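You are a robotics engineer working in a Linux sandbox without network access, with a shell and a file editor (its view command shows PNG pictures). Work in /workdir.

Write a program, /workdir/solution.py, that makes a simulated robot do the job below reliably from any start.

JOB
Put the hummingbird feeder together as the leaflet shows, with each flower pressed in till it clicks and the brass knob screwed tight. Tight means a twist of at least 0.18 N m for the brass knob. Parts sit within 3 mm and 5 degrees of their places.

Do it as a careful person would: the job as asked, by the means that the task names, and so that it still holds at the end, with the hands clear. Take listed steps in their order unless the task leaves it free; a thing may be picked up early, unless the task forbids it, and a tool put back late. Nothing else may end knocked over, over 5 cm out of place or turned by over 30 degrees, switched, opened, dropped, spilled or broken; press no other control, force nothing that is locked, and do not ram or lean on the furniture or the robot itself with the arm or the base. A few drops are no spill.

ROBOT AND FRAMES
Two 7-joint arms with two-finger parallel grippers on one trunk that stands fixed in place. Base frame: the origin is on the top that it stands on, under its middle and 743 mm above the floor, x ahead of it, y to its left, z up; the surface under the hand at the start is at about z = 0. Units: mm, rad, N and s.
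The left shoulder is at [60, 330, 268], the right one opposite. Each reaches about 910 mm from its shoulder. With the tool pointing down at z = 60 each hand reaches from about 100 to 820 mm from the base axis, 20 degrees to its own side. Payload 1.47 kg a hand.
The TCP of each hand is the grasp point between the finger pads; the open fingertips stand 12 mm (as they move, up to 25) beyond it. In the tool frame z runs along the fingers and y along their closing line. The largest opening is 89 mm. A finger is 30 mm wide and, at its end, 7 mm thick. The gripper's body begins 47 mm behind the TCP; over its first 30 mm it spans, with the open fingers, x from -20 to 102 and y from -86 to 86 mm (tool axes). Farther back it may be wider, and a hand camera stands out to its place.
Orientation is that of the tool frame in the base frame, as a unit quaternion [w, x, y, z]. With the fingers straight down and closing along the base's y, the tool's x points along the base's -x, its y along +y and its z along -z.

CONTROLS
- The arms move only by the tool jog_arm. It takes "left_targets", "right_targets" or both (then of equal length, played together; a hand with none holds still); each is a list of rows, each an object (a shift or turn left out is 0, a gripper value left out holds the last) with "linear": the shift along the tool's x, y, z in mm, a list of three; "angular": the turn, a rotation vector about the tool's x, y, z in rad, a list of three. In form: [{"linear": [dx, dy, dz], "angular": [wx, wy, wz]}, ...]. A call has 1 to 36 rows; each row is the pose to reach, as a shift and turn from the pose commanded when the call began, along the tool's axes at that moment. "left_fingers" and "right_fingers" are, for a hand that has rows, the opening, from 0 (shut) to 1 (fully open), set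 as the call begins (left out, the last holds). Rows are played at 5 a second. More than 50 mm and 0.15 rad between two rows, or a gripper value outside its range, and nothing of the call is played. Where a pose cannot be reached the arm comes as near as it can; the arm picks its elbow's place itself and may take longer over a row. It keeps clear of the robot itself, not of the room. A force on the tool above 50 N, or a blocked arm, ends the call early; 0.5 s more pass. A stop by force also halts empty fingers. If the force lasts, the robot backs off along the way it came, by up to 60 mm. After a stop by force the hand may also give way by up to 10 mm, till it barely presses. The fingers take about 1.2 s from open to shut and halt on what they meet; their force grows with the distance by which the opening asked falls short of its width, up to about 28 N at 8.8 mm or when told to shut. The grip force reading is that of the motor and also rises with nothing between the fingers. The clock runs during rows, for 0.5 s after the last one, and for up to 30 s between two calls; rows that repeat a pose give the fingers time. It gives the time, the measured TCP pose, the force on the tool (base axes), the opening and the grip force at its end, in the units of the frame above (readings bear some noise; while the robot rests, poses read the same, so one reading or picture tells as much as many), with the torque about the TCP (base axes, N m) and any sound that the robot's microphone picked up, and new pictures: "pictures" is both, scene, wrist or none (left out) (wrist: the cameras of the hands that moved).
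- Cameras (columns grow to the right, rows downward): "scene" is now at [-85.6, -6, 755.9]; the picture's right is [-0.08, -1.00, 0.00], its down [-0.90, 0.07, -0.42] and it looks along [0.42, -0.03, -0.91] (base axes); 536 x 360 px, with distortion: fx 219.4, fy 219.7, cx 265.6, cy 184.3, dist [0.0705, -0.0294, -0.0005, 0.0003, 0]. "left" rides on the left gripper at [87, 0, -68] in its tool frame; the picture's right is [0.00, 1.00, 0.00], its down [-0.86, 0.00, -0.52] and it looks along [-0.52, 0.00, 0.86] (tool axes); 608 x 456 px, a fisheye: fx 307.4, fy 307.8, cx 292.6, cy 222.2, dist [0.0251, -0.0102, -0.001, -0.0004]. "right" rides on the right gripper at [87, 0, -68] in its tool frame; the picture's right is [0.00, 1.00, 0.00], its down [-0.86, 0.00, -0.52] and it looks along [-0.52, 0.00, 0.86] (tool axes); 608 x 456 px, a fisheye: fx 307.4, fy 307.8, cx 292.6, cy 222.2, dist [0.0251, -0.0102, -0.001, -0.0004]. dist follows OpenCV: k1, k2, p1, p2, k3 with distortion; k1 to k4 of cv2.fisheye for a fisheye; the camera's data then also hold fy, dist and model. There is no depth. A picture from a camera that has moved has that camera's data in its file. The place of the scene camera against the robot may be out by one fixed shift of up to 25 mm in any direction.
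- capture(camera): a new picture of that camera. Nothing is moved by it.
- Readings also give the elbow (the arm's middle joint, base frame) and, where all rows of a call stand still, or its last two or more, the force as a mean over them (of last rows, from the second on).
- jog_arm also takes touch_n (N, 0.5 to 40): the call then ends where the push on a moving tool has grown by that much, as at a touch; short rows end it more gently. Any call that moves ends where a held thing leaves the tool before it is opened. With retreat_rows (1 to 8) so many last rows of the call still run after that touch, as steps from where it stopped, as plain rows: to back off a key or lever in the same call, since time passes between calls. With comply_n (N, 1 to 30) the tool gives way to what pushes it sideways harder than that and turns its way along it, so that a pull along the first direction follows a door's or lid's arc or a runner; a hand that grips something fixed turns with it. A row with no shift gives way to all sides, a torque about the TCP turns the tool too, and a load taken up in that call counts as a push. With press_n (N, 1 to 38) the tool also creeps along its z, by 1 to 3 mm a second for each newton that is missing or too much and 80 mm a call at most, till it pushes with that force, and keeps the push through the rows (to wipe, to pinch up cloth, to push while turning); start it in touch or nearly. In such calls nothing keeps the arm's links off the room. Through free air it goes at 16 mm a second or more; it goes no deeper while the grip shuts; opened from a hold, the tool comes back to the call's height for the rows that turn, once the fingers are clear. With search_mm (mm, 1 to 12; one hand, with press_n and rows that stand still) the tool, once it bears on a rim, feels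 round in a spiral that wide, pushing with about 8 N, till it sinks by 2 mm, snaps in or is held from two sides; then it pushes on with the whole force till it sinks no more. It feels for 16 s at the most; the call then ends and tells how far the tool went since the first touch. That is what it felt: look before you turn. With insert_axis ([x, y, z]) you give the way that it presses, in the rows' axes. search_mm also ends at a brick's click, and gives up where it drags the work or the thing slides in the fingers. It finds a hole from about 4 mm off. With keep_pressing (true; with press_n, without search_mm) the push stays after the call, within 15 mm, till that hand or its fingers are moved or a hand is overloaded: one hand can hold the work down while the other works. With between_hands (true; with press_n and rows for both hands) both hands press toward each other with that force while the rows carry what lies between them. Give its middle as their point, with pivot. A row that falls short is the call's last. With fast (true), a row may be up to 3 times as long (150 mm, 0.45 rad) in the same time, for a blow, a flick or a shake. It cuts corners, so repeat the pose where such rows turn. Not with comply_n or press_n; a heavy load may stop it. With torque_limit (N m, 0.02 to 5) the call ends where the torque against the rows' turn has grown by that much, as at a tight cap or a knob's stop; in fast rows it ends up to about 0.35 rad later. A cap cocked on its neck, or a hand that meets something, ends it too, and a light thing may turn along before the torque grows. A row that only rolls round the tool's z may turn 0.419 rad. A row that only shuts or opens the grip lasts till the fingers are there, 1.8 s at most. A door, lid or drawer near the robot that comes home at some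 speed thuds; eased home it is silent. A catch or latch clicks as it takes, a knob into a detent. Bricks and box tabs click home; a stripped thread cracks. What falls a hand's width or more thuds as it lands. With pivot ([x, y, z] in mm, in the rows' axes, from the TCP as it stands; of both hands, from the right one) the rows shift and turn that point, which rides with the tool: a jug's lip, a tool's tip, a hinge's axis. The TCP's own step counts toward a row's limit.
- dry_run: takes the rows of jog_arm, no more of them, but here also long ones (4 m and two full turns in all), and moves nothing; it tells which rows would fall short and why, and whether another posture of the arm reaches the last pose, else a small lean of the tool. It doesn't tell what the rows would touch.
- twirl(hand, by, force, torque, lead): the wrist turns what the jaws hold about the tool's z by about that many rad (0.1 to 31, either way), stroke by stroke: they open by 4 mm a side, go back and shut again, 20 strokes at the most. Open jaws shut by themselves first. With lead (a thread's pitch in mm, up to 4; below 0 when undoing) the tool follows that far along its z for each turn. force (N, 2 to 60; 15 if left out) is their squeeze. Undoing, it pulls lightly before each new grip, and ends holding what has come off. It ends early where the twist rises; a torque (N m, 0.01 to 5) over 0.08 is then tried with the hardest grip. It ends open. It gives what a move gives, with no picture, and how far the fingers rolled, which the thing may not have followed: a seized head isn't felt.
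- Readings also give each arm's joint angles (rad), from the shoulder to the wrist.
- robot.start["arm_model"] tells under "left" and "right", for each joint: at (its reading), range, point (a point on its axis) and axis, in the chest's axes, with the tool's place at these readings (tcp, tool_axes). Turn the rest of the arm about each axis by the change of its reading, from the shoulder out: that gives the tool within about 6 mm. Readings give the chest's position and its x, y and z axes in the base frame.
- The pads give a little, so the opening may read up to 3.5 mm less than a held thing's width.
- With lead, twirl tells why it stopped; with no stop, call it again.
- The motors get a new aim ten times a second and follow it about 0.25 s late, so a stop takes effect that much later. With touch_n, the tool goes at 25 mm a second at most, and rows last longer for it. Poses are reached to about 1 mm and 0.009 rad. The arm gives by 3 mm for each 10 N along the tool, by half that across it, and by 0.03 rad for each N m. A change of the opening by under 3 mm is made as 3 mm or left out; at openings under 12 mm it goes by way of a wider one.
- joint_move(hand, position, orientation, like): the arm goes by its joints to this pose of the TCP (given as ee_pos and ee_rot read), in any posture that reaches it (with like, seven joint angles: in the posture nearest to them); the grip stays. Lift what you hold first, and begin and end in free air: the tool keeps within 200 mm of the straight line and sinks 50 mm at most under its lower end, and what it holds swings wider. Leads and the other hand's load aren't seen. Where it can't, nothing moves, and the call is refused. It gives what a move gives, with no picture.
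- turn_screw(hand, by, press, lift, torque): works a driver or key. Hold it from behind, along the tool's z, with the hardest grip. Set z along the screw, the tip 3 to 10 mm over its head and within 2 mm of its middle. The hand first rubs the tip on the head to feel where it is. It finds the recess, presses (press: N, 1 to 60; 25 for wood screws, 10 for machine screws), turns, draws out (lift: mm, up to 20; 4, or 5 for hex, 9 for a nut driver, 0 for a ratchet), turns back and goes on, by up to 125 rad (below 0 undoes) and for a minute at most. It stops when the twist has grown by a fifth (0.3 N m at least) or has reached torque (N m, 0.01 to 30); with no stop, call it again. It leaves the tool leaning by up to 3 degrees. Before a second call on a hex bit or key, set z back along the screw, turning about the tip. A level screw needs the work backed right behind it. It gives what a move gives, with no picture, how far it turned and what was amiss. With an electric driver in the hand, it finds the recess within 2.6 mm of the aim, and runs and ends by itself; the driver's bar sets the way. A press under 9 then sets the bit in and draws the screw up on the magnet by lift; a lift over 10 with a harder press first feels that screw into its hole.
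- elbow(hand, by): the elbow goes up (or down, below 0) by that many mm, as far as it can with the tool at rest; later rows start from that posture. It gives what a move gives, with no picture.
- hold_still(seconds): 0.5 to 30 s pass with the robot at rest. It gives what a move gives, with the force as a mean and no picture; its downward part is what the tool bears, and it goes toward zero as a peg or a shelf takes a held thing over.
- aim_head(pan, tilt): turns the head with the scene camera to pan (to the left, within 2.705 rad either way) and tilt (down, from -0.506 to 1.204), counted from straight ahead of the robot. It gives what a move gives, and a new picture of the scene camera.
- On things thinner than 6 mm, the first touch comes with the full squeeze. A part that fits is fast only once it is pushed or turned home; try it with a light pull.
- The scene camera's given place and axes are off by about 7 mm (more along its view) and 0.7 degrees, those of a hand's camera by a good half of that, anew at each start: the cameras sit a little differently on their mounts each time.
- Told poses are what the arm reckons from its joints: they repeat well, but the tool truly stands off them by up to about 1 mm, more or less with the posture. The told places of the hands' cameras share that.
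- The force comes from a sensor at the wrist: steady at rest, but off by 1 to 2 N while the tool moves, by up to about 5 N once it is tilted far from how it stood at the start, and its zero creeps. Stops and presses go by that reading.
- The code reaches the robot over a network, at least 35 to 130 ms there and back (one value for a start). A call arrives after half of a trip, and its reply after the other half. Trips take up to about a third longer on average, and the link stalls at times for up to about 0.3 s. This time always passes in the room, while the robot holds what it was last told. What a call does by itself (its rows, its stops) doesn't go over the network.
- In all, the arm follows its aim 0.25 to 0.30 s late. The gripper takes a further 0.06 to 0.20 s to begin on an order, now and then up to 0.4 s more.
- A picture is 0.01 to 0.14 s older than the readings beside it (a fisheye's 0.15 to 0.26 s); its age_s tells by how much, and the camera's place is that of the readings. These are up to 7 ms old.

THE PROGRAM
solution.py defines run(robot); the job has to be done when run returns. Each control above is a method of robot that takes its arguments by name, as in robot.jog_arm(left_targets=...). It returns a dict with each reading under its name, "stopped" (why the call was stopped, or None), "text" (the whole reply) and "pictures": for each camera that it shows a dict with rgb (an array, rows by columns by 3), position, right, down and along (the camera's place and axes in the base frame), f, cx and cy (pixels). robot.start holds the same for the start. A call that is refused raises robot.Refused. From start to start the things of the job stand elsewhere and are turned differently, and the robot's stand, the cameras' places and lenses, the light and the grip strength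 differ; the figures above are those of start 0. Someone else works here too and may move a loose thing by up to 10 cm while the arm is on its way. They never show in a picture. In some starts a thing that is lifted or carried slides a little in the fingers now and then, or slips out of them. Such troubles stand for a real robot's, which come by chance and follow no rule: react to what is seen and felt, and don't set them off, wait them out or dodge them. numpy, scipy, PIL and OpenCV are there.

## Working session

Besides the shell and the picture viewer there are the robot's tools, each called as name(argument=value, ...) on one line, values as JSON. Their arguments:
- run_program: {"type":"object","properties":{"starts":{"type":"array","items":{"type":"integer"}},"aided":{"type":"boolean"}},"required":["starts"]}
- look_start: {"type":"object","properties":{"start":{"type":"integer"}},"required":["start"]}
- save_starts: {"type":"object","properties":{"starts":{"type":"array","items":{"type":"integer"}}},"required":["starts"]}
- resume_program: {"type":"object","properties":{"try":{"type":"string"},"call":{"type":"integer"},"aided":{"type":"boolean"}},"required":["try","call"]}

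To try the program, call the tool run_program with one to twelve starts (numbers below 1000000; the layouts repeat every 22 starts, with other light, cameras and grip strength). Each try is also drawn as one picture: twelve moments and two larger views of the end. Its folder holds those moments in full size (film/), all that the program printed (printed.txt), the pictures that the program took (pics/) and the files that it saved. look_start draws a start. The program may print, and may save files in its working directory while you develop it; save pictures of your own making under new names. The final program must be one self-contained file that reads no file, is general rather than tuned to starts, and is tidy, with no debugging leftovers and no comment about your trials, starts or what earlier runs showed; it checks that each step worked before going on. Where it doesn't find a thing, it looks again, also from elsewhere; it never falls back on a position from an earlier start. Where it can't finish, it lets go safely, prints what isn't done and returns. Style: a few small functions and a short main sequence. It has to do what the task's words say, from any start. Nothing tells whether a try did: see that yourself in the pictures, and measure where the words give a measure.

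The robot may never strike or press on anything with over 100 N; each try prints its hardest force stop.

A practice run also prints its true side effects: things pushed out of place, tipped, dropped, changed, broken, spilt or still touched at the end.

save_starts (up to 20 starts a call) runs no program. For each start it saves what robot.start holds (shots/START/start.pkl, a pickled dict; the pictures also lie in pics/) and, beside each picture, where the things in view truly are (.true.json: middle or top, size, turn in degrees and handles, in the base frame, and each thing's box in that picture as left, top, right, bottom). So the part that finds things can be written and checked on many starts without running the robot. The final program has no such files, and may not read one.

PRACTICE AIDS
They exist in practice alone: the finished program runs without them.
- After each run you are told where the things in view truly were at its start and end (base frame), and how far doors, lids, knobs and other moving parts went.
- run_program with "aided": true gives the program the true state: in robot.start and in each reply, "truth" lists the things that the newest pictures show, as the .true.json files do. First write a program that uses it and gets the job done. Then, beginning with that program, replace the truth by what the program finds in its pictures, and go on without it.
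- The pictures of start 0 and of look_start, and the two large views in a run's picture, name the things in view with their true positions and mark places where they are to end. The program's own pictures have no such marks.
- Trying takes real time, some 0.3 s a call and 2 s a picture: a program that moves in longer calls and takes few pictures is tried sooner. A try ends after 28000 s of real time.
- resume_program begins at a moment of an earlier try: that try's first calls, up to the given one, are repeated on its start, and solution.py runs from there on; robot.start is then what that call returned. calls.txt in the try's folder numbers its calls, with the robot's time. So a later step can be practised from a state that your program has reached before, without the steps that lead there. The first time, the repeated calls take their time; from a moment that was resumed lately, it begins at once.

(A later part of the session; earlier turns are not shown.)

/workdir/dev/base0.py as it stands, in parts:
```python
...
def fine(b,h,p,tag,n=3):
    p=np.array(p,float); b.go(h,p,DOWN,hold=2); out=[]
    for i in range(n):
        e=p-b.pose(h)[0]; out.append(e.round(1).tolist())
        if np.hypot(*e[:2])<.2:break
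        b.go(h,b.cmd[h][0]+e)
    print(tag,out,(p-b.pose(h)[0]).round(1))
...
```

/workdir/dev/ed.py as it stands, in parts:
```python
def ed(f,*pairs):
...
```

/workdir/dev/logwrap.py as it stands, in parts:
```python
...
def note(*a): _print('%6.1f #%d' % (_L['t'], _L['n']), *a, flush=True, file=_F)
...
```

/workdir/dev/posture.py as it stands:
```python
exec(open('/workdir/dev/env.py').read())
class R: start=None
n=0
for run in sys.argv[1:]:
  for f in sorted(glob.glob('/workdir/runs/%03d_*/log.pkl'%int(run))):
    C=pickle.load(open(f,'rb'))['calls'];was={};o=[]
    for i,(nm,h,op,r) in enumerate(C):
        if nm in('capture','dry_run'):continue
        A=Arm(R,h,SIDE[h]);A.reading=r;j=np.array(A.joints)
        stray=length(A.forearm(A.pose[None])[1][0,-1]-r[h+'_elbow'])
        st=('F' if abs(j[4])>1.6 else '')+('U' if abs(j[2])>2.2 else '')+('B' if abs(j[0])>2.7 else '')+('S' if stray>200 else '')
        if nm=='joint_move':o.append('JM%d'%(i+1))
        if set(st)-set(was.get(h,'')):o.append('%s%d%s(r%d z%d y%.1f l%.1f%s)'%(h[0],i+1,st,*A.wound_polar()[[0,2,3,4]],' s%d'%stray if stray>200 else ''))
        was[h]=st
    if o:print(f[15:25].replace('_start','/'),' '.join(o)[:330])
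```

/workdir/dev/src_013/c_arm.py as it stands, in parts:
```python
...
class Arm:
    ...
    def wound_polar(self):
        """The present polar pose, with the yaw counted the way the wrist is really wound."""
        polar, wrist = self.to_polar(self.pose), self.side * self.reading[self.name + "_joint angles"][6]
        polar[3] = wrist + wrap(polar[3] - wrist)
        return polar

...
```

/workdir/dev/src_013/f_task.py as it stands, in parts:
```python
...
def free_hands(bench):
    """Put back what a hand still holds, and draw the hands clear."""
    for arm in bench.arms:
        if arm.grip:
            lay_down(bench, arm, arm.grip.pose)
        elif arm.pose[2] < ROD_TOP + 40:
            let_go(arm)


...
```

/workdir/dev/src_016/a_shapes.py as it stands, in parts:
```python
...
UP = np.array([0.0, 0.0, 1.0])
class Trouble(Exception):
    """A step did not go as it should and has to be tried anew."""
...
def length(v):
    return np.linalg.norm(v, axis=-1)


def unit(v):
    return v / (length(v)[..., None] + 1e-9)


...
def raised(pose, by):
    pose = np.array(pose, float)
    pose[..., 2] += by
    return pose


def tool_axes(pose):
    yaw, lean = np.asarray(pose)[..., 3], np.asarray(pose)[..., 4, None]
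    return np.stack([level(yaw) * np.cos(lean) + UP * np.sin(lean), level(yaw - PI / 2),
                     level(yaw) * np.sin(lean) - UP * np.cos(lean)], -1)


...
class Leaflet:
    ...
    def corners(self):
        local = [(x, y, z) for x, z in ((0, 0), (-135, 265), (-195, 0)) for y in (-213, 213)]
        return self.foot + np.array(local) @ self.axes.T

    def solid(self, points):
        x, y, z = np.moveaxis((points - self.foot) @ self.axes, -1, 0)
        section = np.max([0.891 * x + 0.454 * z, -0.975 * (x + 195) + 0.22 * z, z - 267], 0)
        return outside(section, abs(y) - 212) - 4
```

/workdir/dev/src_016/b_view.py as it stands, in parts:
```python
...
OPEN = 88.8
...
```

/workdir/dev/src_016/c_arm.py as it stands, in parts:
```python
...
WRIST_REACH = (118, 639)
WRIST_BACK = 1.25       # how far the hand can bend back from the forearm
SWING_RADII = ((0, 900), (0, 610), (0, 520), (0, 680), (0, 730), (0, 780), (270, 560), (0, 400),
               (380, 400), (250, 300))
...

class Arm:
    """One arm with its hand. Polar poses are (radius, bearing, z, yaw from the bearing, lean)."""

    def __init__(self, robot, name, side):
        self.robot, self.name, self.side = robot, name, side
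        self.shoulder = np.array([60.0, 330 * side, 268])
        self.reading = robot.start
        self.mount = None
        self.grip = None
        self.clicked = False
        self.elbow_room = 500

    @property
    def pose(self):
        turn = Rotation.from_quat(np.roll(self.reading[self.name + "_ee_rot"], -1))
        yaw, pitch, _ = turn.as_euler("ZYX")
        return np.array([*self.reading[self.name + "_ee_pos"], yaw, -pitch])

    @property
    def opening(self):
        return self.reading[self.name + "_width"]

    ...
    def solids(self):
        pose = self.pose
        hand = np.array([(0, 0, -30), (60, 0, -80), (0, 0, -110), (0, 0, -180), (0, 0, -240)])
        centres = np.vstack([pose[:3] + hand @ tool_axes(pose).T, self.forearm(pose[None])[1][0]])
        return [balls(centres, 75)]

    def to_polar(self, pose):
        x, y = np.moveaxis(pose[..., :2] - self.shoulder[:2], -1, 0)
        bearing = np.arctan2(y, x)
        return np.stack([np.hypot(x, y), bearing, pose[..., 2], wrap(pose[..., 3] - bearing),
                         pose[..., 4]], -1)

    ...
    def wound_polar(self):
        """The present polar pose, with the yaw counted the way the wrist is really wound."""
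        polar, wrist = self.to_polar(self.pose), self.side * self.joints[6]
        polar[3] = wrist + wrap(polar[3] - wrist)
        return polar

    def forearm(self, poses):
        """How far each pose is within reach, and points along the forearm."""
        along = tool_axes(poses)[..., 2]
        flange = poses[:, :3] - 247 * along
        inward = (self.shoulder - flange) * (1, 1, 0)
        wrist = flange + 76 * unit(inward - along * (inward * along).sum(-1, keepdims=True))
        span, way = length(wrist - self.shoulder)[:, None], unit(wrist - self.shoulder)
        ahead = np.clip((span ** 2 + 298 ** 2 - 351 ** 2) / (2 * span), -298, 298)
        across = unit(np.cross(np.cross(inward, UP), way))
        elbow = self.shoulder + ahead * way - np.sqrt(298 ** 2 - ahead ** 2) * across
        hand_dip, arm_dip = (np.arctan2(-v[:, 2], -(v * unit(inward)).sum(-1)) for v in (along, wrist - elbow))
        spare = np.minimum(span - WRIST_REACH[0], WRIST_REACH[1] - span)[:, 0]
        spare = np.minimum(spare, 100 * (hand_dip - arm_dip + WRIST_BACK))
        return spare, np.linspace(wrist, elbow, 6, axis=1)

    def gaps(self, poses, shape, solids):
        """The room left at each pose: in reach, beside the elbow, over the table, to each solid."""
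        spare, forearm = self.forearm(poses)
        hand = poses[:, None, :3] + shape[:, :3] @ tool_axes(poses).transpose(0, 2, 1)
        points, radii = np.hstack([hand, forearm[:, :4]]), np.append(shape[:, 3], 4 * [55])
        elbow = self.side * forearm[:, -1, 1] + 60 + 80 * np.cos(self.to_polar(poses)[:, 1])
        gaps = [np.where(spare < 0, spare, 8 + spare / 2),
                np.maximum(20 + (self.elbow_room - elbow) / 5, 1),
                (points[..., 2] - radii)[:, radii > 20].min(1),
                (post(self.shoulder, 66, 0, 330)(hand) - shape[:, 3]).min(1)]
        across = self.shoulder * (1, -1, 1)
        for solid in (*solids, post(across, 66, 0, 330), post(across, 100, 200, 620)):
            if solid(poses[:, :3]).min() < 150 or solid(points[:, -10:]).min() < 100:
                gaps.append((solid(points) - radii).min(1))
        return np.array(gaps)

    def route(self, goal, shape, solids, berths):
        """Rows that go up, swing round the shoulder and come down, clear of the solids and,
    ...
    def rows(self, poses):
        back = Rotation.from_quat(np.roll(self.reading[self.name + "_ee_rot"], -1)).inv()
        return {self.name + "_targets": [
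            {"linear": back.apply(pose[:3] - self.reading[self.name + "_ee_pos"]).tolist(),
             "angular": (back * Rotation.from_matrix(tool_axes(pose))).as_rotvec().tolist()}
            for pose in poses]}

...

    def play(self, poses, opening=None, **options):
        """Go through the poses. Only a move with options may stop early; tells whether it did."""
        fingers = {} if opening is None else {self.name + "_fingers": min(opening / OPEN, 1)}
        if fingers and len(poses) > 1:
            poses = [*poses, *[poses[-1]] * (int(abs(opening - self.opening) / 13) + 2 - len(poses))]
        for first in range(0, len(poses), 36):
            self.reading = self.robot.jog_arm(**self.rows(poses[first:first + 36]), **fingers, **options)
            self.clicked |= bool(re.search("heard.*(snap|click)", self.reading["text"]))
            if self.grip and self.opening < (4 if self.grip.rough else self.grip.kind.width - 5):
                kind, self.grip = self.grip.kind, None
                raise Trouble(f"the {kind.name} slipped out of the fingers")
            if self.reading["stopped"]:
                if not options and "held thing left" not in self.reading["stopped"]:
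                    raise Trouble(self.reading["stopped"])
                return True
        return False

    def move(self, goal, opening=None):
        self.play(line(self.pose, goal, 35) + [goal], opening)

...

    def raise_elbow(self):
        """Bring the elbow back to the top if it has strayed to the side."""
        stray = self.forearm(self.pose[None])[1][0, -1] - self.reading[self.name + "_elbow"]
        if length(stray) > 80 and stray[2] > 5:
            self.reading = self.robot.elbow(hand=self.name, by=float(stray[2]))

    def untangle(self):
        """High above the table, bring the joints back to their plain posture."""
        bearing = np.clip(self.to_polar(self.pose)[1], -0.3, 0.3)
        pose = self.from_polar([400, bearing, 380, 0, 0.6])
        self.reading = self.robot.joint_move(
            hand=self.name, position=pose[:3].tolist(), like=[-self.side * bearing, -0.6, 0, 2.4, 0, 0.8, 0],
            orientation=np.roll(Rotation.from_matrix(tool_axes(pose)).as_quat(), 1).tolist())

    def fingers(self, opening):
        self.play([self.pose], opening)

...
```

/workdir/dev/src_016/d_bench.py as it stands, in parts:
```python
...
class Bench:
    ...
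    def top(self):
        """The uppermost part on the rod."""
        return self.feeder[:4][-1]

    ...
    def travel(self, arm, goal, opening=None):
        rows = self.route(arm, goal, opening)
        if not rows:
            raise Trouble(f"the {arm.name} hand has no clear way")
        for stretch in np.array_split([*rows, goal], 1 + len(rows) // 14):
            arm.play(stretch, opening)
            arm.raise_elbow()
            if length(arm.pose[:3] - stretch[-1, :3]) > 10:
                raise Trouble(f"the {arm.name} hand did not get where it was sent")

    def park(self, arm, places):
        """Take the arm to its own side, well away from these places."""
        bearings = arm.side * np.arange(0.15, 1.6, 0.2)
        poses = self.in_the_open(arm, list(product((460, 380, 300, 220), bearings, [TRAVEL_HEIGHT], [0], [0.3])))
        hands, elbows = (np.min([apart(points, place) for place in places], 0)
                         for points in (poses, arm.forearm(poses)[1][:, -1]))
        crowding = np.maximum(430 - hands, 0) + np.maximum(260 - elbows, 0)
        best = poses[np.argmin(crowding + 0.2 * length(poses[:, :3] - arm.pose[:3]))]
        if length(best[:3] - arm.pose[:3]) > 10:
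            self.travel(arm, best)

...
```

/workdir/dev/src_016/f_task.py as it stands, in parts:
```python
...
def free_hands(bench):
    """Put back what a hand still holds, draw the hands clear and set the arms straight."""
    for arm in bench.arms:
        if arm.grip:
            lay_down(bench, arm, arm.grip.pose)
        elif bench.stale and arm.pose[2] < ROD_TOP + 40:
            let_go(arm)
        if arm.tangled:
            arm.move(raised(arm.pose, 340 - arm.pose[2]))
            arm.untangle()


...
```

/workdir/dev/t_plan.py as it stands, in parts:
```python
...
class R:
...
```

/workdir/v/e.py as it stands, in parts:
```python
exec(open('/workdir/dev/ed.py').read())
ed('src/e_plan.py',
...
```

```bash
cd /workdir; export OMP_NUM_THREADS=1; python dev/posture.py 16 2>&1 | cut -c1-250 | head -60; for s in 32 34 43 44 45 47 48 49 50 51 52 53; do echo "== $s"; cat runs/016_start$s/printed.txt | cut -c1-150| head -8; done
```

```text
16/32 l174S(r219 z305 y0.0 l0.3 s253) l503S(r220 z304 y-0.0 l0.3 s216) l602S(r219 z305 y0.0 l0.3 s235) r613S(r229 z305 y-1.2 l0.5 s212)
16/34 r272S(r220 z304 y0.0 l0.3 s201)
16/44 l239S(r220 z304 y-0.0 l0.3 s277) r411S(r251 z185 y-3.9 l-0.0 s305)
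16/45 r239S(r239 z189 y-3.8 l0.0 s287) l293S(r220 z304 y0.0 l0.3 s277) l326S(r220 z305 y-0.0 l0.3 s228) l383S(r229 z306 y1.2 l0.5 s207) l386S(r219 z305 y0.0 l0.3 s222)
16/47 l17S(r219 z305 y-0.0 l0.3 s210) l305S(r219 z305 y0.0 l0.3 s209)
16/48 l240S(r219 z305 y0.0 l0.3 s256) r256S(r219 z304 y0.0 l0.3 s270) l318S(r219 z304 y-0.0 l0.3 s236) r336S(r219 z305 y0.0 l0.3 s219) r356F(r412 z91 y-0.4 l0.7) JM359 l369S(r517 z65 y0.3 l1.0 s215) l375FS(r300 z230 y0.1 l0.2 s278) l379F(r360 z84 y0.
16/49 r253FS(r410 z229 y0.6 l0.1 s216) r255FS(r485 z229 y1.0 l-0.4 s200) JM264 l280S(r219 z304 y-0.0 l0.3 s259) r319S(r300 z306 y-0.0 l0.3 s208)
16/50 l17S(r219 z305 y-0.0 l0.3 s204)
16/52 r27S(r230 z304 y-0.9 l0.5 s224) r36S(r133 z51 y-0.0 l-0.2 s322) r38BS(r425 z161 y-0.5 l-0.2 s270) r40BS(r462 z160 y-0.7 l-0.2 s234) r48S(r182 z227 y-0.0 l0.1 s235) r88B(r425 z160 y-0.8 l-0.2) r90BS(r476 z160 y-0.9 l-0.2 s230) r98S(r132 z120 y-0
== 32
119: A step failed: the basin slipped out of the fingers.
322: A step failed: the fingers missed the flower.
917: A step failed: the flower slipped out of the fingers.
996: A step failed: the flower slipped out of the fingers.
1097: A step failed: no way to take the flower was found.
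1143: A step failed: no flower was found.
tempt(next_step, bench, robot)
    ~~~~~~~^^^^^^^^^^^^^^^^^^^^^^^^^
== 34
636: Done.
real 1233 s
== 43
649: Done.
real 1269 s
== 44
217: A step failed: the fingers missed the flower.
411: A step failed: the flower did not go into its seat.
914: Done.
real 1733 s
== 45
538: A step failed: the brass knob is not home.
582: A step failed: no brass knob was found.
659: A step failed: no brass knob was found.
711: A step failed: no brass knob was found.
761: A step failed: no brass knob was found.
820: A step failed: no brass knob was found.
tempt(next_step, bench, robot)
    ~~~~~~~^^^^^^^^^^^^^^^^^^^^^^^^^
== 47
701: Done.
real 1298 s
== 48
155: A step failed: the cover slipped out of the fingers.
416: A step failed: the flower slipped out of the fingers.
504: A step failed: the flower slipped out of the fingers.
621: A step failed: stopped in row 11 (left hand): the arm was blocked (forearm on something outside); the commande
1073: Done.
real 2084 s
== 49
301: A step failed: the flower slipped out of the fingers.
544: A step failed: the right hand did not get where it was sent.
878: Done.
real 1746 s
== 50
328: A step failed: the flower slipped out of the fingers.
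686: Done.
real 1311 s
== 51
583: Done.
real 1187 s
== 52
87: A step failed: the right hand did not get where it was sent.
183: A step failed: the right hand did not get where it was sent.
567: A step failed: the flower slipped out of the fingers.
771: A step failed: the brass knob slipped out of the fingers.
1015: Done.
real 1923 s
== 53
382: A step failed: the fingers missed the flower.
721: Done.
real 1416 s
```

```bash
cd /workdir; grep -h "dry:" runs/016_*/dev.txt runs/015_*/dev.txt | cut -c1-200 | awk '{$1="";$2="";print}' | sed 's/[0-9.]\+/N/g' | sort | uniq -c | sort -rn | head -20; grep -c "dry:" runs/016_*/dev.txt; grep -h "PLAN" runs/016_*/dev.txt | wc -l; cat dev/env.py; cat dev/t_route.py
```

```text
     31   N dry: left hand would fall short: row N, N, N (row N: the arm would meet the other arm; short by N mm and N rad; no clear posture reaches the last po
     16   N dry: left hand would fall short: row N, N, N (row N: the arm would meet the other arm; short by N mm and N rad; no clear posture reaches the last pos
     10   N dry: right hand would fall short: row N, N, N (row N: the arm would meet the robot's body; short by N mm and N rad; another posture of the arm reac
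     10   N dry: left hand would fall short: row N, N, N, N, N, N (row N: the arm would meet the robot's body; short by N mm and N rad; another posture of t
      8   N dry: right hand would fall short: row N, N (row N: the arm would meet the robot's body; short by N mm and N rad; no clear posture reaches the last p
      8   N dry: left hand would fall short: row N, N, N (row N: the arm would meet the other arm; short by N mm and N rad; another posture of the arm reaches t
      6   N dry: right hand would fall short: row N, N, N, N, N (row N: the arm would meet the robot's body; short by N mm and N rad; another posture of the a
      6   N dry: left hand would fall short: row N, N (row N: the arm would meet the other arm; short by N mm and N rad; no clear posture reaches the last po
      6   N dry: left hand would fall short: row N, N (row N: the arm would meet the other arm; short by N mm and N rad; another posture of the arm reaches the
      6   N dry: left hand would fall short: row N (row N: the arm would meet the other arm; short by N mm and N rad; no clear posture reaches the last pose from
      5   N dry: left hand would fall short: row N, N, N (row N: the arm would meet the other arm; short by N mm and N rad; another posture of the arm reaches the
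      4   N dry: right hand would fall short: row N, N, N, N, N (row N: the arm would meet the robot's body; short by N mm and N rad; another posture of the
      4   N dry: right hand would fall short: row N, N, N (row N: the arm would meet the other arm; short by N mm and N rad; another posture of the arm reaches
      4   N dry: left hand would fall short: row N, N, N, N, N, N, N (row N: the arm would meet the robot's body; short by N mm and N rad; another posture
      4   N dry: left hand would fall short: row N, N (row N: the arm would meet the other arm; short by N mm and N rad; no clear posture reaches the last pose
      4   N dry: left hand would fall short: row N, N (row N: the arm would meet the other arm; short by N mm and N rad; another posture of the arm reaches the la
      3   N dry: right hand would fall short: row N, N, N, N, N, N, N (row N: joint N, N at its end (N is at the shoulder); short by N mm and N rad; another
      3   N dry: right hand would fall short: row N, N, N, N, N (row N: joint N, N at its end (N is at the shoulder); short by N mm and N rad; another postur
      3   N dry: right hand would fall short: row N, N, N, N, N (row N: joint N at its end (N is at the shoulder); short by N mm and N rad; another posture of
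      3   N dry: right hand would fall short: row N, N, N, N (row N: the arm would meet the robot's body; short by N mm and N rad; another posture of the arm
runs/016_start32/dev.txt:4
runs/016_start34/dev.txt:0
runs/016_start43/dev.txt:0
runs/016_start44/dev.txt:4
runs/016_start45/dev.txt:0
runs/016_start47/dev.txt:11
runs/016_start48/dev.txt:49
runs/016_start49/dev.txt:1
runs/016_start50/dev.txt:0
runs/016_start51/dev.txt:0
runs/016_start52/dev.txt:0
runs/016_start53/dev.txt:0
169
exec(open('/workdir/dev/data.py').read())
import os,time
exec(src(*[f for f in ('src/a_shapes.py','src/b_view.py','src/b2_fit.py','src/b3_find.py','src/c_arm.py','src/d_bench.py','src/e_plan.py','src/f_task.py','dev/truth.py') if os.path.exists('/workdir/'+f)]))
SIDE=dict(left=1,right=-1)
np.set_printoptions(precision=2,suppress=True,linewidth=150)
def draw(v,things,half=None,size=300,centre=None):
    c=v.project(things[0].pose[:3] if centre is None else centre)
    P=[]
    for t in things:
        A=thing_axes(t.pose);P.append(v.project(outline(t.kind,(v.eye-t.pose[:3])@A)@A.T+t.pose[:3]))
    if half is None:
        q=P[0].reshape(-1,2);c=(q.max(0)+q.min(0))/2;half=np.ptp(q,axis=0).max()*.6
    k=size/2/half;M=np.array([[k,0,size/2-k*c[0]],[0,k,size/2-k*c[1]]])
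    im=cv2.warpAffine(bgr(v),M,(size,size),flags=cv2.INTER_CUBIC)
    for p in np.vstack(P).mean(1): cv2.circle(im,tuple(np.int32(16*(p*k+M[:,2]))),10,(255,80,0),-1,cv2.LINE_AA,4)
    return im
def calibrated(s):
    d=log(s);V=views_of(d)
    m={h:find_mount([v for v,e in zip(V,d['log']) if e['hand']==h and e['tag']=='survey']) for h in SIDE}
    return d,views_of(d,m),m
MOUNT_AX=np.array([[0,1,0],[-.8562,0,-.5167],[-.5167,0,.8562]]).T
M10=dict(left=np.array([-4.0,-3.0,.6]),right=np.array([-2.6,4.7,1.]))
def loadpic(p):
    p=p.replace('.png','');d=json.load(open(p+'.json')); d={k:(np.array(v) if isinstance(v,list) else v) for k,v in d.items()}
    d['rgb']=cv2.imread(p+'.png')[...,::-1].copy(); return d
def view_from(c,w,m):
    R=np.column_stack([c['right'],c['down'],c['along']])@MOUNT_AX.T;e=Rotation.from_matrix(R).as_euler('ZYX')
    return View(c,np.array([*(c['position']-R@(86.4,0,-67.6)),e[0],-e[1]]),w,m)
def old(run,i,h,w=88.8): return view_from(loadpic('/workdir/runs/%03d_start10/pics/%03d_%s'%(run,i,h)),w,M10[h])
def L(run,s): return pickle.load(open('/workdir/runs/%03d_start%d/log.pkl'%(run,s),'rb'))
def V(l,i):
    e=l['views'][i];m=e['mount']
    if m is None: m=next((x['mount'] for x in l['views'] if x['hand']==e['hand'] and x['mount'] is not None),np.zeros(3))
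    v=View(dict(e['pic'],rgb=cv2.imdecode(e['png'],1)),e['q'],e['w'],np.r_[m,0,0,0][:6]);v.e=e;return v
def save(ims,cols,name='v/a.png'):
    h,w=ims[0].shape[:2];ims=list(ims)+[np.zeros_like(ims[0])]*(-len(ims)%cols)
    cv2.imwrite('/workdir/'+name,np.vstack([np.hstack(ims[i:i+cols]) for i in range(0,len(ims),cols)]))
NM={k.name:n for n,k in NAMES.items()};KN={k.name:k for k in KINDS}
def true_of(e,k,c): return min((t for t in e['truth'] if t['name']==NM[k.name]),key=lambda t:length(t['centre']-c[:3]))
exec(open('/workdir/dev/t_plan.py').read().split("if __name__")[0])
def setpose(arm,p,wound):
    r=dict(arm.reading);n=arm.name;r[n+'_ee_pos']=list(p[:3]);r[n+'_ee_rot']=list(np.roll(Rotation.from_matrix(tool_axes(p)).as_quat(),1));r[n+'_joint angles']=[0]*6+[arm.side*wound];arm.reading=r
def play(arm,poses,opening=None,**o):
    for p in poses:
        w=arm.wound_polar()[3];setpose(arm,p,w+wrap(arm.to_polar(np.array(p))[3]-w))
    if opening is not None: arm.reading[arm.name+'_width']=opening
Arm.play=play;Arm.raise_elbow=lambda s:0;Arm.look=lambda s:None
r0=Arm.route;OUT=[]
def route(arm,goal,shape,solids,bb):
    R=np.array(r0(arm,goal,shape,solids,bb))
    if sys._getframe(2).f_code.co_name=='possible':return list(R)
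    if not len(R): OUT.append('NOWAY %s %s->%s'%(arm.name[0],arm.pose[:3].round(),goal[:3].round()));return [goal]
    fine=np.linspace(R[:-1],R[1:],3,axis=1).reshape(-1,5) if len(R)>1 else R
    for n,S in (('leaf',[b.leaflet.solid]),('mast',MAST),('things',[x for t in b.loose+b.feeder for x in t.solids]),('arm',b.other(arm).solids),('wall',[b.walls]),('own',[])):
        G=arm.gaps(fine,shape,S);G=G[4:] if S else G[[0,3]]
        if len(G) and G.min()<(3 if n in('wall','own','arm') else 8) : OUT.append('%s %s%.0f(%.0f,%.0f)'%(arm.name[0],n,G.min(),G[:,0].min(),G[:,-1].min())+(str(np.r_[arm.pose[:3],goal[:3]].astype(int)) if G.min()<-8 else ''))
    return list(R)
Arm.route=route
for s in map(int,sys.argv[1:]):
    b=bench_of(s);del b.park;OUT.clear();t0=time.time()
    if not b.feeder or not b.leaflet: continue
    for a in b.arms:a.mount=np.zeros(6)
    def survey():
        b.surveys+=1
        for a in b.arms:b.look_round(a)
    survey()
    for i,k in enumerate(STEPS):
        c=[t for t in b.loose if t.kind is k]
        if not c:
            if i<3:b.feeder.append(Thing(k,np.array([*b.seats(k)[0],0,0,0])))
            continue
        t=min(c,key=lambda t:(not t.upright,apart(t.pose,b.top.pose)))
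        for n in range(4):
            try:g,goal,laid=plan_for(b,t)
            except (Trouble,TypeError) as e:OUT.append('!!FAIL %s'%k.name);b.loose.remove(t);break
            a=g.arm
            if t.tipped:side_view(b,a,t)
            b.travel(a,backed(g.pose,70),k.width+12);a.move(g.pose);a.grip=g;b.loose.remove(t)
            if laid:b.travel(a,raised(goal,40));a.grip=None;a.move(backed(goal,70));b.loose.append(laid);t=laid
            else:
                try:find_seat(b,a,goal)
                except AttributeError:pass
                a.grip=None;a.move(raised(goal,233-goal[2]),OPEN);b.feeder.append(Thing(k,np.array([*(goal[:3]+tool_axes(goal)@g.offset),0,0,0])));break
        if i in(0,2,5,8):survey()
    withdraw(b);print(s,'%.0fs'%(time.time()-t0),' '.join(OUT))
```

```bash
cd /workdir; cat > /tmp/e1.py <<'E'
exec(open('dev/ed.py').read())
ed('src/c_arm.py',
"WRIST_BACK = 1.25       # how far the hand can bend back from the forearm\n", "WRIST_BACK = 1.47       # how far the hand may bend back from the forearm\n",
"class Arm:\n", '''def corners(joints):
    """Those of these postures between which the joints may simply turn at an even rate."""
    found = [0]
    for last in range(2, len(joints)):
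        stretch = joints[found[-1]:last + 1]
        if abs(stretch - np.linspace(stretch[0], stretch[-1], len(stretch))).max() > 0.03:
            found.append(last - 1)
    return [*found[1:], len(joints) - 1]


class Arm:
''',
("    @property\n    def joints(self):", "    @property\n    def solids(self):"), "",
"self.forearm(pose[None])[1][0]])", "self.posture(pose[None])[0][0]])",
"self.side * self.joints[6]", 'self.side * self.reading[self.name + "_joint angles"][6]',
("    def forearm(self, poses):", "        hand = poses[:, None, :3] + shape"), '''    def posture(self, poses):
        """With the elbow on top: points from the wrist to the elbow and, roughly, the joint angles."""
        along = tool_axes(poses)[..., 2]
        flange = poses[:, :3] - self.shoulder - 247 * along
        out = unit(flange * (1, 1, 0))
        wrist = flange - 76 * unit(out - along * (out * along).sum(-1, keepdims=True))
        span, way = length(wrist)[:, None], unit(wrist)
        ahead = np.clip((span ** 2 + 298 ** 2 - 351 ** 2) / (2 * span), -298, 298)
        elbow = ahead * way + np.sqrt(298 ** 2 - ahead ** 2) * unit(np.cross(np.cross(out, UP), way))
        upper, fore, hand = (np.arctan2(-v[:, 2], (v * out).sum(-1)) for v in (elbow, wrist - elbow, along))
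        bearing, joints = np.arctan2(out[:, 1], out[:, 0]), np.zeros((7, len(poses)))
        joints[[0, 6]] = -self.side * bearing, self.side * (poses[:, 3] - bearing)
        joints[[1, 3, 5]] = upper + 1.39, fore - upper + 0.4, hand - fore - 0.22
        return self.shoulder + np.linspace(wrist, elbow, 6, axis=1), joints.T

    def gaps(self, poses, shape, solids):
        """The room left at each pose: in reach, beside the elbow, over the table, to each solid."""
        forearm, joints = self.posture(poses)
        span = length(forearm[:, 0] - self.shoulder)
        spare = np.min([span - WRIST_REACH[0], WRIST_REACH[1] - span, 100 * (joints[:, 5] + WRIST_BACK)], 0)
''',
("    def play(self, poses", "    def move(self"), '''    def note(self, reading, may_stop=False):
        """Take in what a move reports; tells whether it stopped early."""
        self.reading, stopped = reading, reading["stopped"]
        self.clicked |= bool(re.search("heard.*(snap|click)", reading["text"]))
        if self.grip and self.opening < (4 if self.grip.rough else self.grip.kind.width - 5):
            kind, self.grip = self.grip.kind, None
            raise Trouble(f"the {kind.name} slipped out of the fingers")
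        if stopped and not may_stop and "held thing left" not in stopped:
            raise Trouble(stopped)
        return bool(stopped)

    def play(self, poses, opening=None, **options):
        """Go through the poses. Only a move with options may stop early; tells whether it did."""
        fingers = {} if opening is None else {self.name + "_fingers": min(opening / OPEN, 1)}
        if fingers and len(poses) > 1:
            poses = [*poses, *[poses[-1]] * (int(abs(opening - self.opening) / 13) + 2 - len(poses))]
        calls = (self.robot.jog_arm(**self.rows(poses[first:first + 36]), **fingers, **options)
                 for first in range(0, len(poses), 36))
        return any(self.note(reading, bool(options)) for reading in calls)

    def follow(self, rows, opening):
        """Go along a route. Once in free air the arm goes by its joints, so that the elbow stays on top."""
        self.play(rows[:2], opening)
        poses = np.array(rows[1:-1] or rows)
        joints, done = self.posture(poses)[1], 0
        for corner in corners(joints):
            pose = poses[corner]
            turn = np.roll(Rotation.from_matrix(tool_axes(pose)).as_quat(), 1)
            try:
                self.note(self.robot.joint_move(hand=self.name, position=pose[:3].tolist(),
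                                                orientation=turn.tolist(), like=joints[corner].tolist()))
            except self.robot.Refused:
                self.play(poses[done:corner + 1])
            if length(self.pose[:3] - pose[:3]) > 10:
                raise Trouble(f"the {self.name} hand did not get where it was sent")
            done = corner
        self.note(self.robot.hold_still(seconds=0.5))

''',
("    def raise_elbow(self):", "    def fingers(self"), "")
ed('src/d_bench.py',
("        for stretch in np.array_split", "    def park("), "        arm.follow(rows, opening)\n\n",
"arm.forearm(poses)[1][:, -1]", "arm.posture(poses)[0][:, -1]")
ed('src/f_task.py',
'''        if arm.tangled:
            arm.move(raised(arm.pose, 340 - arm.pose[2]))
            arm.untangle()
''', '',
"Put back what a hand still holds, draw the hands clear and set the arms straight.", "Put back what a hand still holds, and draw the hands clear.")
E
python /tmp/e1.py; cat dev/t_plan.py; sed -i 's/A.forearm(A.pose\[None\])\[1\]/A.posture(A.pose[None])[0]/; s/np.array(A.joints)/np.array(r[h+"_joint angles"])/' dev/posture.py
```

```text
exec(open('/workdir/dev/env.py').read())
def all_truth(s):
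    T={}
    for f in glob.glob(f'shots/{s}/pics/*.true.json'):
        j=json.load(open(f));j=j['things'] if isinstance(j,dict) else j
        for t in j:T[str(t['centre'])]=t
    if s in STARTS: T={str(t['centre']):t for e in log(s)['log'][:10] for t in e['truth']}
    return list(T.values())
class R:
    def __init__(s,n): s.start=pickle.load(open(f'shots/{n}/start.pkl','rb'))
    def dry_run(s,**k): return dict(text='')
def bench_of(s):
    T,leaf=from_truth(all_truth(s));b=Bench(R(s));b.leaflet=leaf;b.feeder=[t for t in T if t.kind is FOOT];b.loose=[t for t in T if t.kind is not FOOT]
    for t in b.loose:
        if .5<t.pose[4]<2:t.pose[:4]={2:(331.5,215,14.5,1.91),10:(428.5,310,14.5,6.2),12:(92.4,-64.7,14.5,5.19)}[s]
    b.park=lambda *a:0;Y=[t.pose[1] for t in T];b.span=min(Y),max(Y)
    for arm in b.arms: arm.elbow_room = max(500, 380 + abs(b.span[arm.side > 0]))
    return b
if __name__=='__main__':
  for s in map(int,sys.argv[1:]):
    b=bench_of(s);o='';t0=time.time()
    if not b.feeder: print(s,'no foot');continue
    for k in STEPS:
        c=[t for t in b.loose if t.kind is k]
        if not c:
            o+='[no %s] '%k.name
            if k in(MOAT,BASIN,COVER):b.feeder.append(Thing(k,np.array([*b.seats(k)[0],0,0,0])))
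            continue
        t=min(c,key=lambda t:(not t.upright,apart(t.pose,b.top.pose)))
        for n in range(4):
            try:g,goal,laid=plan_for(b,t)
            except TypeError as e:o+='!!FAIL %s %s'%(k.name,t.pose[:2]);b.loose.remove(t);break
            P=g.arm.to_polar(g.pose);Q=g.arm.to_polar(goal);b.loose.remove(t);D=direct_plans(b,t,[t])
            if laid or abs(P[4])>.3 or g.cost>25 or not t.upright: o+='\n   %s%.0f@%d,%d %s r%d y%.1f l%.2f c%.0f/%.0f %s -> r%d y%.1f l%.2f %s '%(k.name,np.degrees(t.pose[4]),*t.pose[:2],g.arm.name[0],P[0],P[3],P[4],g.cost,D[0][0] if D else -1,g.offset[::2].round(),Q[0],Q[3],Q[4],'RELAY %s'%laid.pose[:2] if laid else '')
            else:o+='%s%.0f '%(g.arm.name[0],D[0][0])
            if laid:b.loose.append(laid);t=laid
            else:b.feeder.append(Thing(k,np.array([*(goal[:3]+tool_axes(goal)@g.offset),0,0,0])));break
    print(s,'%.0fs'%(time.time()-t0),o)
```

```bash
cd /workdir; cat > dev/kin.py <<'E'
def fk(m,q,full=False):
    Rm=np.eye(3);t=np.zeros(3);P=[];A=[]
    for p,a,d in zip(np.array(m['point']),np.array(m['axis']),q-np.array(m['at'])):
        P.append(Rm@p+t);A.append(Rm@a);a=a/np.linalg.norm(a)
        K=np.array([[0,-a[2],a[1]],[a[2],0,-a[0]],[-a[1],a[0],0]]);r=np.eye(3)+np.sin(d)*K+(1-np.cos(d))*K@K
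        t=t+Rm@(p-r@p);Rm=Rm@r
    pos=Rm@np.array(m['tcp'])+t;ax=Rm@np.array(m['tool_axes']).T
    if full:
        P=np.array(P);A=np.array(A);return pos+268*UP,ax,np.vstack([np.cross(A,pos-P).T/300,A.T]),P+268*UP
    return pos+268*UP,ax
def ik(m,pos,ax,like):
    lo,hi=np.array(m['range']).T;hi=hi.copy();hi[3]=3.06;q=np.clip(like,lo,hi)
    for it in range(80):
        p,a,J,_=fk(m,q,True);e=np.r_[(pos-p)/300,Rotation.from_matrix(ax@a.T).as_rotvec()]
        free=np.ones(7,bool)
        for _ in range(2):
            Jf=J*free;Ji=Jf.T@np.linalg.inv(Jf@Jf.T+1e-4*np.eye(6));d=Ji@e+(np.eye(7)-Ji@Jf)@((like-q)*free)*(.5 if it<65 else 0)
            free&=~((q>=hi)&(d>0)|(q<=lo)&(d<0))
        d*=min(1,.3/(abs(d).max()+1e-12));q=np.clip(q+d,lo,hi)
        if abs(d).max()<2e-3 and length(e)<1e-3:break
    return q,length(e)*300
E
cat > dev/t_hops.py <<'E'
exec(open('/workdir/dev/t_plan.py').read().split("if __name__")[0]);exec(open('/workdir/dev/kin.py').read())
OUT=[];STAT=[]
def setq(arm,q):
    m=arm.robot.start['arm_model'][arm.name];p,a,_,P=fk(m,q,True)
    r=dict(arm.reading);n=arm.name;r[n+'_ee_pos']=list(p);r[n+'_ee_rot']=list(np.roll(Rotation.from_matrix(a).as_quat(),1));r[n+'_joint angles']=q;r[n+'_elbow']=P[3];r['stopped']=None;r['text']='';arm.reading=r
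def play(arm,poses,opening=None,**o):
    m=arm.robot.start['arm_model'][arm.name]
    for p in poses:
        q,e=ik(m,p[:3],tool_axes(p),np.array(arm.reading[arm.name+'_joint angles']));setq(arm,q)
        if e>3:OUT.append('JOGSHORT%d %s'%(e,arm.to_polar(np.array(p))))
    if opening is not None: arm.reading[arm.name+'_width']=opening
def joint_move(rob,hand,position,orientation,like):
    arm=b.arms[hand=='right'];m=rob.start['arm_model'][hand];q0=np.array(arm.reading[hand+'_joint angles']);P0=arm.wound_polar()
    q,e=ik(m,np.array(position),Rotation.from_quat(np.roll(orientation,-1)).as_matrix(),np.array(like))
    path=np.array([fk(m,x)[0] for x in np.linspace(q0,q,9)]);dev=length(path[:,None]-arm.fine[:,:3]).min(1).max()
    setq(arm,q);stray=length(arm.posture(arm.pose[None])[0][0,-1]-arm.reading[hand+'_elbow']);STAT[-1]+=1
    sink=min(path[0,2],path[-1,2])-path[:,2].min()
    if dev>DEV or e>3 or stray>70:OUT.append('\n  %s dev%d sink%d e%d stray%d %s->%s dq%s'%(hand[0],dev,sink,e,stray,P0,arm.wound_polar(),q-q0))
    return arm.reading
R.joint_move=joint_move;R.Refused=KeyError
f0=Arm.follow
def follow(arm,rows,opening):
    Rr=np.array([arm.pose,*rows]);arm.fine=np.linspace(Rr[:-1],Rr[1:],20,axis=1).reshape(-1,5);STAT.append(0)
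    arm.robot.hold_still=lambda seconds:arm.reading
    f0(arm,rows,opening)
Arm.follow=follow;Arm.play=play;Arm.look=lambda s:None
DEV=float(os.environ.get('DEV',8))
code=open('/workdir/dev/t_route.py').read().split("Arm.route=route\n")[1].replace("' '.join(OUT))","'hops %.1f x %d'%(np.mean(STAT),len(STAT)),' '.join(OUT));STAT.clear()").replace("a.grip=g;","a.grip=g;a.reading[a.name+'_width']=k.width;")
np.set_printoptions(formatter={'float':lambda x:'%.0f'%x if abs(x)>9 else '%.1f'%x})
exec(code)
E
export OMP_NUM_THREADS=1; (python dev/t_hops.py 0 2 8 > /tmp/h1.txt 2>&1 &) ; timeout 500 python dev/t_hops.py 4 10 11 | cut -c1-200; cat /tmp/h1.txt | cut -c1-200
```

```text
4 9s hops 2.2 x 85 
  r dev24 sink0 e0 stray3 [300 0.1 327 2.8 0.0]->[331 -0.0 319 1.7 0.1] dq[-1.2 0.4 0.7 -0.0 0.6 -0.2 0.4] 
  l dev8 sink3 e0 stray0 [527 -0.5 309 -0.4 0.4]->[410 -1.0 305 -0.2 -0.1] dq[0.7 -0.1 -0.1 -0.1 -0.2 0.5 0.4] 
  r dev8 sink3 e0 stray0 [527 0.5 309 0.4 0.4]->[410 1.0 305 0.2 -0.1] dq[0.7 -0.1 -0.1 -0.1 -0.2 0.5 0.4] 
  l dev10 sink6 e0 stray32 [380 0.1 360 0.4 0.6]->[280 0.2 360 1.0 0.5] dq[0.2 -0.1 -0.0 -0.0 -0.2 0.5 0.8] 
  r dev13 sink7 e0 stray24 [347 -0.1 305 -0.6 0.6]->[230 -0.3 305 -1.3 0.5] dq[0.3 -0.1 -0.1 -0.1 -0.2 0.7 1.0] 
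  l dev8 sink0 e0 stray7 [387 -0.5 310 0.1 0.6]->[517 -0.5 310 0.1 0.6] dq[-0.0 0.5 -0.0 -0.4 -0.1 -0.1 0.1] 
  l dev12 sink7 e0 stray34 [356 0.2 305 0.3 0.5]->[270 0.3 305 1.0 0.5] dq[0.2 -0.1 -0.1 -0.1 -0.3 0.5 1.0] 
  r dev13 sink5 e0 stray37 [347 -0.2 305 -0.3 0.5]->[247 -0.3 305 -0.9 0.5] dq[0.3 -0.2 -0.1 -0.0 -0.3 0.5 0.9] 
  l dev8 sink3 e0 stray0 [527 -0.5 309 -0.4 0.4]->[410 -1.0 305 -0.2 -0.1] dq[0.7 -0.1 -0.1 -0.0 -0.2 0.5 0.4] 
  r dev8 sink3 e0 stray0 [527 0.5 309 0.4 0.4]->[410 1.0 305 0.2 -0.1] dq[0.7 -0.1 -0.1 -0.0 -0.2 0.5 0.4] 
  r dev8 sink0 e0 stray0 [474 0.5 215 0.2 -0.2]->[318 1.2 141 -0.1 -0.1] dq[0.6 -0.5 -0.0 0.8 0.0 -0.4 0.2] 
  r dev8 sink0 e0 stray0 [472 1.5 90 -0.5 -0.0]->[400 1.5 230 -0.5 -0.0] dq[-0.0 -0.4 0.0 0.1 0.0 0.4 -0.0] 
  l dev9 sink0 e0 stray13 [387 -0.5 310 0.3 0.7]->[517 -0.5 310 0.3 0.7] dq[-0.0 0.5 -0.0 -0.4 -0.1 -0.1 0.1] 
  l dev11 sink5 e0 stray35 [380 0.1 360 0.3 0.6]->[280 0.2 360 0.9 0.5] dq[0.2 -0.2 0.0 -0.0 -0.3 0.5 0.8] 
  r dev15 sink7 e0 stray28 [347 -0.1 305 -0.5 0.5]->[230 -0.3 305 -1.2 0.5] dq[0.3 -0.1 -0.1 -0.1 -0.3 0.7 1.0] 
  r dev8 sink0 e0 stray0 [505 0.3 243 -0.0 0.0]->[386 -0.1 269 0.0 0.1] dq[-0.4 -0.5 0.0 0.5 -0.0 -0.1 0.0]
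10 6s hops 1.8 x 88 
  l dev11 sink0 e0 stray0 [330 -0.4 348 -2.5 0.1]->[417 -0.4 333 -1.7 0.2] dq[-0.8 0.4 0.5 -0.2 0.4 -0.1 0.4] 
  l dev8 sink3 e0 stray0 [527 -0.5 309 -0.4 0.4]->[410 -1.0 305 -0.2 -0.1] dq[0.7 -0.1 -0.1 -0.1 -0.2 0.5 0.4] 
  r dev8 sink3 e0 stray0 [527 0.5 309 0.4 0.4]->[410 1.0 305 0.2 -0.1] dq[0.7 -0.1 -0.1 -0.1 -0.2 0.5 0.4] 
  l dev8 sink0 e0 stray0 [256 0.4 271 -0.0 0.2]->[345 -0.1 186 -0.0 0.1] dq[0.5 0.6 -0.1 -0.1 -0.1 -0.3 0.1] 
  l dev13 sink7 e0 stray24 [347 0.1 305 0.6 0.6]->[230 0.3 305 1.3 0.5] dq[0.3 -0.1 -0.1 -0.1 -0.2 0.7 1.0] 
  r dev8 sink0 e0 stray13 [335 -0.4 306 -0.1 0.4]->[491 0.2 309 -0.3 0.6] dq[0.7 0.5 0.0 -0.2 -0.3 -0.4 0.5] 
  r dev13 sink7 e0 stray24 [347 -0.1 305 -0.6 0.6]->[230 -0.3 305 -1.3 0.5] dq[0.3 -0.1 -0.1 -0.1 -0.2 0.7 1.0] 
  l dev9 sink0 e0 stray0 [419 -0.9 244 -0.0 0.0]->[322 -0.0 294 -0.0 0.3] dq[-1.1 -0.5 0.2 0.3 0.1 0.0 -0.0] 
  l dev10 sink0 e0 stray3 [352 0.0 306 0.0 0.4]->[534 -0.4 310 0.1 0.6] dq[0.5 0.5 -0.0 -0.3 -0.2 -0.5 0.3] 
  l dev13 sink5 e0 stray37 [347 0.2 305 0.3 0.5]->[247 0.3 305 0.9 0.5] dq[0.3 -0.2 -0.1 -0.0 -0.3 0.5 0.9] 
  r dev13 sink5 e0 stray37 [347 -0.2 305 -0.3 0.5]->[247 -0.3 305 -0.9 0.5] dq[0.3 -0.2 -0.1 -0.0 -0.3 0.5 0.9] 
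  l dev9 sink0 e0 stray0 [239 0.3 297 0.0 0.2]->[324 -0.6 262 0.2 -0.0] dq[1.1 0.6 -0.1 -0.3 -0.1 -0.1 0.2] 
  l dev8 sink0 e0 stray0 [432 -0.2 70 0.0 -0.0]->[326 -0.2 142 -0.0 -0.0] dq[0.0 -0.5 -0.0 0.3 0.0 0.2 -0.0] 
  l dev8 sink3 e0 stray0 [527 -0.5 309 -0.4 0.4]->[410 -1.0 305 -0.2 -0.1] dq[0.7 -0.1 -0.1 -0.0 -0.2 0.5 0.4] 
  r dev8 sink3 e0 stray0 [527 0.5 309 0.4 0.4]->[410 1.0 305 0.2 -0.1] dq[0.7 -0.1 -0.1 -0.0 -0.2 0.5 0.4] 
  l dev15 sink7 e0 stray28 [347 0.1 305 0.5 0.5]->[230 0.3 305 1.2 0.5] dq[0.3 -0.1 -0.1 -0.1 -0.3 0.7 1.0] 
  r dev8 sink0 e0 stray9 [331 -0.6 306 -0.0 0.3]->[499 0.2 309 -0.2 0.6] dq[0.9 0.5 -0.0 -0.3 -0.3 -0.5 0.4] 
  r dev15 sink7 e0 stray28 [347 -0.1 305 -0.5 0.5]->[230 -0.3 305 -1.2 0.5] dq[0.3 -0.1 -0.1 -0.1 -0.3 0.7 1.0]
11 6s hops 2.1 x 95 
  r dev24 sink0 e0 stray3 [295 0.1 328 2.8 0.0]->[329 -0.0 319 1.7 0.1] dq[-1.3 0.4 0.7 -0.0 0.6 -0.2 0.4] 
  l dev8 sink3 e0 stray0 [527 -0.5 309 -0.4 0.4]->[410 -1.0 305 -0.2 -0.1] dq[0.7 -0.1 -0.1 -0.1 -0.2 0.5 0.4] 
  r dev8 sink3 e0 stray0 [527 0.5 309 0.4 0.4]->[410 1.0 305 0.2 -0.1] dq[0.7 -0.1 -0.1 -0.1 -0.2 0.5 0.4] 
  r dev8 sink0 e0 stray0 [390 0.1 90 0.1 -0.0]->[380 -0.1 232 0.3 -0.0] dq[-0.3 -0.3 -0.0 -0.2 0.0 0.5 -0.1] 
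  l dev8 sink0 e0 stray16 [262 0.4 306 0.0 0.3]->[411 -0.1 308 0.2 0.5] dq[0.5 0.5 -0.0 -0.2 -0.2 -0.5 0.3] 
  l dev9 sink0 e0 stray5 [411 -0.1 308 0.2 0.5]->[560 -0.5 310 0.4 0.7] dq[0.5 0.5 -0.0 -0.4 -0.4 -0.2 0.5] 
  l dev13 sink7 e0 stray24 [347 0.1 305 0.6 0.6]->[230 0.3 305 1.3 0.5] dq[0.3 -0.1 -0.1 -0.1 -0.2 0.7 1.0] 
  r dev8 sink0 e0 stray16 [262 -0.4 306 -0.0 0.3]->[411 0.1 308 -0.2 0.5] dq[0.5 0.5 -0.0 -0.2 -0.2 -0.5 0.3] 
  r dev9 sink0 e0 stray5 [411 0.1 308 -0.2 0.5]->[560 0.5 310 -0.4 0.7] dq[0.5 0.5 -0.0 -0.4 -0.4 -0.2 0.5] 
  r dev13 sink7 e0 stray24 [347 -0.1 305 -0.6 0.6]->[230 -0.3 305 -1.3 0.5] dq[0.3 -0.1 -0.1 -0.1 -0.2 0.7 1.0] 
  r dev11 sink0 e0 stray0 [270 0.1 233 0.0 0.0]->[332 -0.5 126 0.0 -0.0] dq[-0.2 0.5 -0.4 0.0 -0.3 -0.5 0.3] 
  l dev8 sink0 e0 stray5 [265 0.4 306 0.0 0.3]->[424 -0.1 308 0.1 0.5] dq[0.5 0.5 -0.0 -0.2 -0.1 -0.5 0.2] 
  l dev13 sink5 e0 stray37 [347 0.2 305 0.3 0.5]->[247 0.3 305 0.9 0.5] dq[0.3 -0.2 -0.1 -0.0 -0.3 0.5 0.9] 
  r dev8 sink0 e0 stray5 [265 -0.4 306 -0.0 0.3]->[424 0.1 308 -0.1 0.5] dq[0.5 0.5 -0.0 -0.2 -0.1 -0.5 0.2] 
  r dev13 sink5 e0 stray37 [347 -0.2 305 -0.3 0.5]->[247 -0.3 305 -0.9 0.5] dq[0.3 -0.2 -0.1 -0.0 -0.3 0.5 0.9] 
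  r dev10 sink0 e0 stray0 [352 -0.6 255 -0.3 0.4]->[408 -0.2 130 -0.6 0.1] dq[0.5 0.6 -0.1 -0.2 -0.0 -0.1 0.3] 
  l dev9 sink0 e0 stray0 [496 -1.2 202 -0.1 -0.0]->[599 -1.2 219 -0.1 0.0] dq[0.0 0.3 0.0 -0.5 -0.0 0.2 -0.0] 
  r dev9 sink0 e0 stray0 [555 1.1 66 -0.0 -0.0]->[426 1.1 144 0.0 -0.0] dq[-0.0 -0.5 0.0 0.5 0.0 0.1 0.0] 
  r dev8 sink0 e0 stray0 [380 0.3 219 0.3 -0.0]->[255 0.3 219 0.3 0.0] dq[0.0 -0.5 0.0 0.3 0.0 0.1 0.0] 
  l dev8 sink3 e0 stray0 [527 -0.5 309 -0.4 0.4]->[410 -1.0 305 -0.2 -0.1] dq[0.7 -0.1 -0.1 -0.0 -0.2 0.5 0.4] 
  r dev8 sink3 e0 stray0 [527 0.5 309 0.4 0.4]->[410 1.0 305 0.2 -0.1] dq[0.7 -0.1 -0.1 -0.0 -0.2 0.5 0.4] 
  r dev9 sink0 e0 stray0 [458 0.3 185 -0.2 0.1]->[572 0.7 125 -0.0 0.0] dq[0.4 0.5 -0.0 -0.5 0.0 0.1 -0.2] 
  l dev8 sink0 e0 stray0 [258 0.4 279 -0.0 0.2]->[352 0.0 214 -0.0 0.1] dq[0.4 0.6 -0.0 -0.2 -0.0 -0.2 0.0] 
  l dev9 sink0 e0 stray0 [352 0.0 214 -0.0 0.1]->[447 -0.4 149 -0.0 -0.1] dq[0.4 0.5 0.0 -0.4 0.0 0.0 -0.0] 
  r dev11 sink0 e0 stray0 [380 0.2 90 0.6 -0.3]->[380 -0.3 208 0.0 -0.7] dq[-0.6 0.2 0.0 -0.6 0.1 0.9 0.4] 
  l dev8 sink0 e0 stray0 [232 -0.1 267 -0.0 0.2]->[267 -0.8 154 -0.0 -0.1] dq[0.8 0.6 -0.1 -0.0 -0.1 -0.3 0.1] 
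  l dev9 sink0 e0 stray44 [400 -1.1 90 -0.1 0.2]->[400 -1.2 90 -0.2 0.5] dq[1.0 -0.1 -1.0 0.2 -0.0 -0.5 -0.2] 
  l dev12 sink0 e0 stray88 [400 -1.2 90 -0.2 0.5]->[400 -1.3 221 -0.3 0.8] dq[-0.5 -0.5 0.6 0.0 0.2 0.2 -0.2] 
  l dev3 sink0 e0 stray76 [400 -1.3 221 -0.3 0.8]->[490 -1.3 221 -0.3 0.8] dq[0.5 0.3 -0.4 -0.3 0.1 -0.1 -0.1] 
  l dev37 sink0 e0 stray10 [490 -1.3 221 -0.3 0.8]->[611 -1.3 221 -0.3 0.8] dq[-1.2 0.5 1.2 -0.5 0.6 0.2 -0.4] 
  l dev15 sink7 e0 stray28 [347 0.1 305 0.5 0.5]->[230 0.3 305 1.2 0.5] dq[0.3 -0.1 -0.1 -0.1 -0.3 0.7 1.0] 
  r dev9 sink0 e0 stray9 [327 -0.8 306 -0.0 0.3]->[505 0.2 309 -0.2 0.6] dq[1.0 0.5 0.0 -0.3 -0.3 -0.5 0.4] 
  r dev15 sink7 e0 stray28 [347 -0.1 305 -0.5 0.5]->[230 -0.3 305 -1.2 0.5] dq[0.3 -0.1 -0.1 -0.1 -0.3 0.7 1.0] 
  r dev13 sink0 e0 stray0 [225 -0.9 86 0.0 -0.0]->[225 -0.9 172 -0.0 -0.0] dq[0.6 -0.1 -0.7 -0.1 -0.7 0.2 0.5]
```

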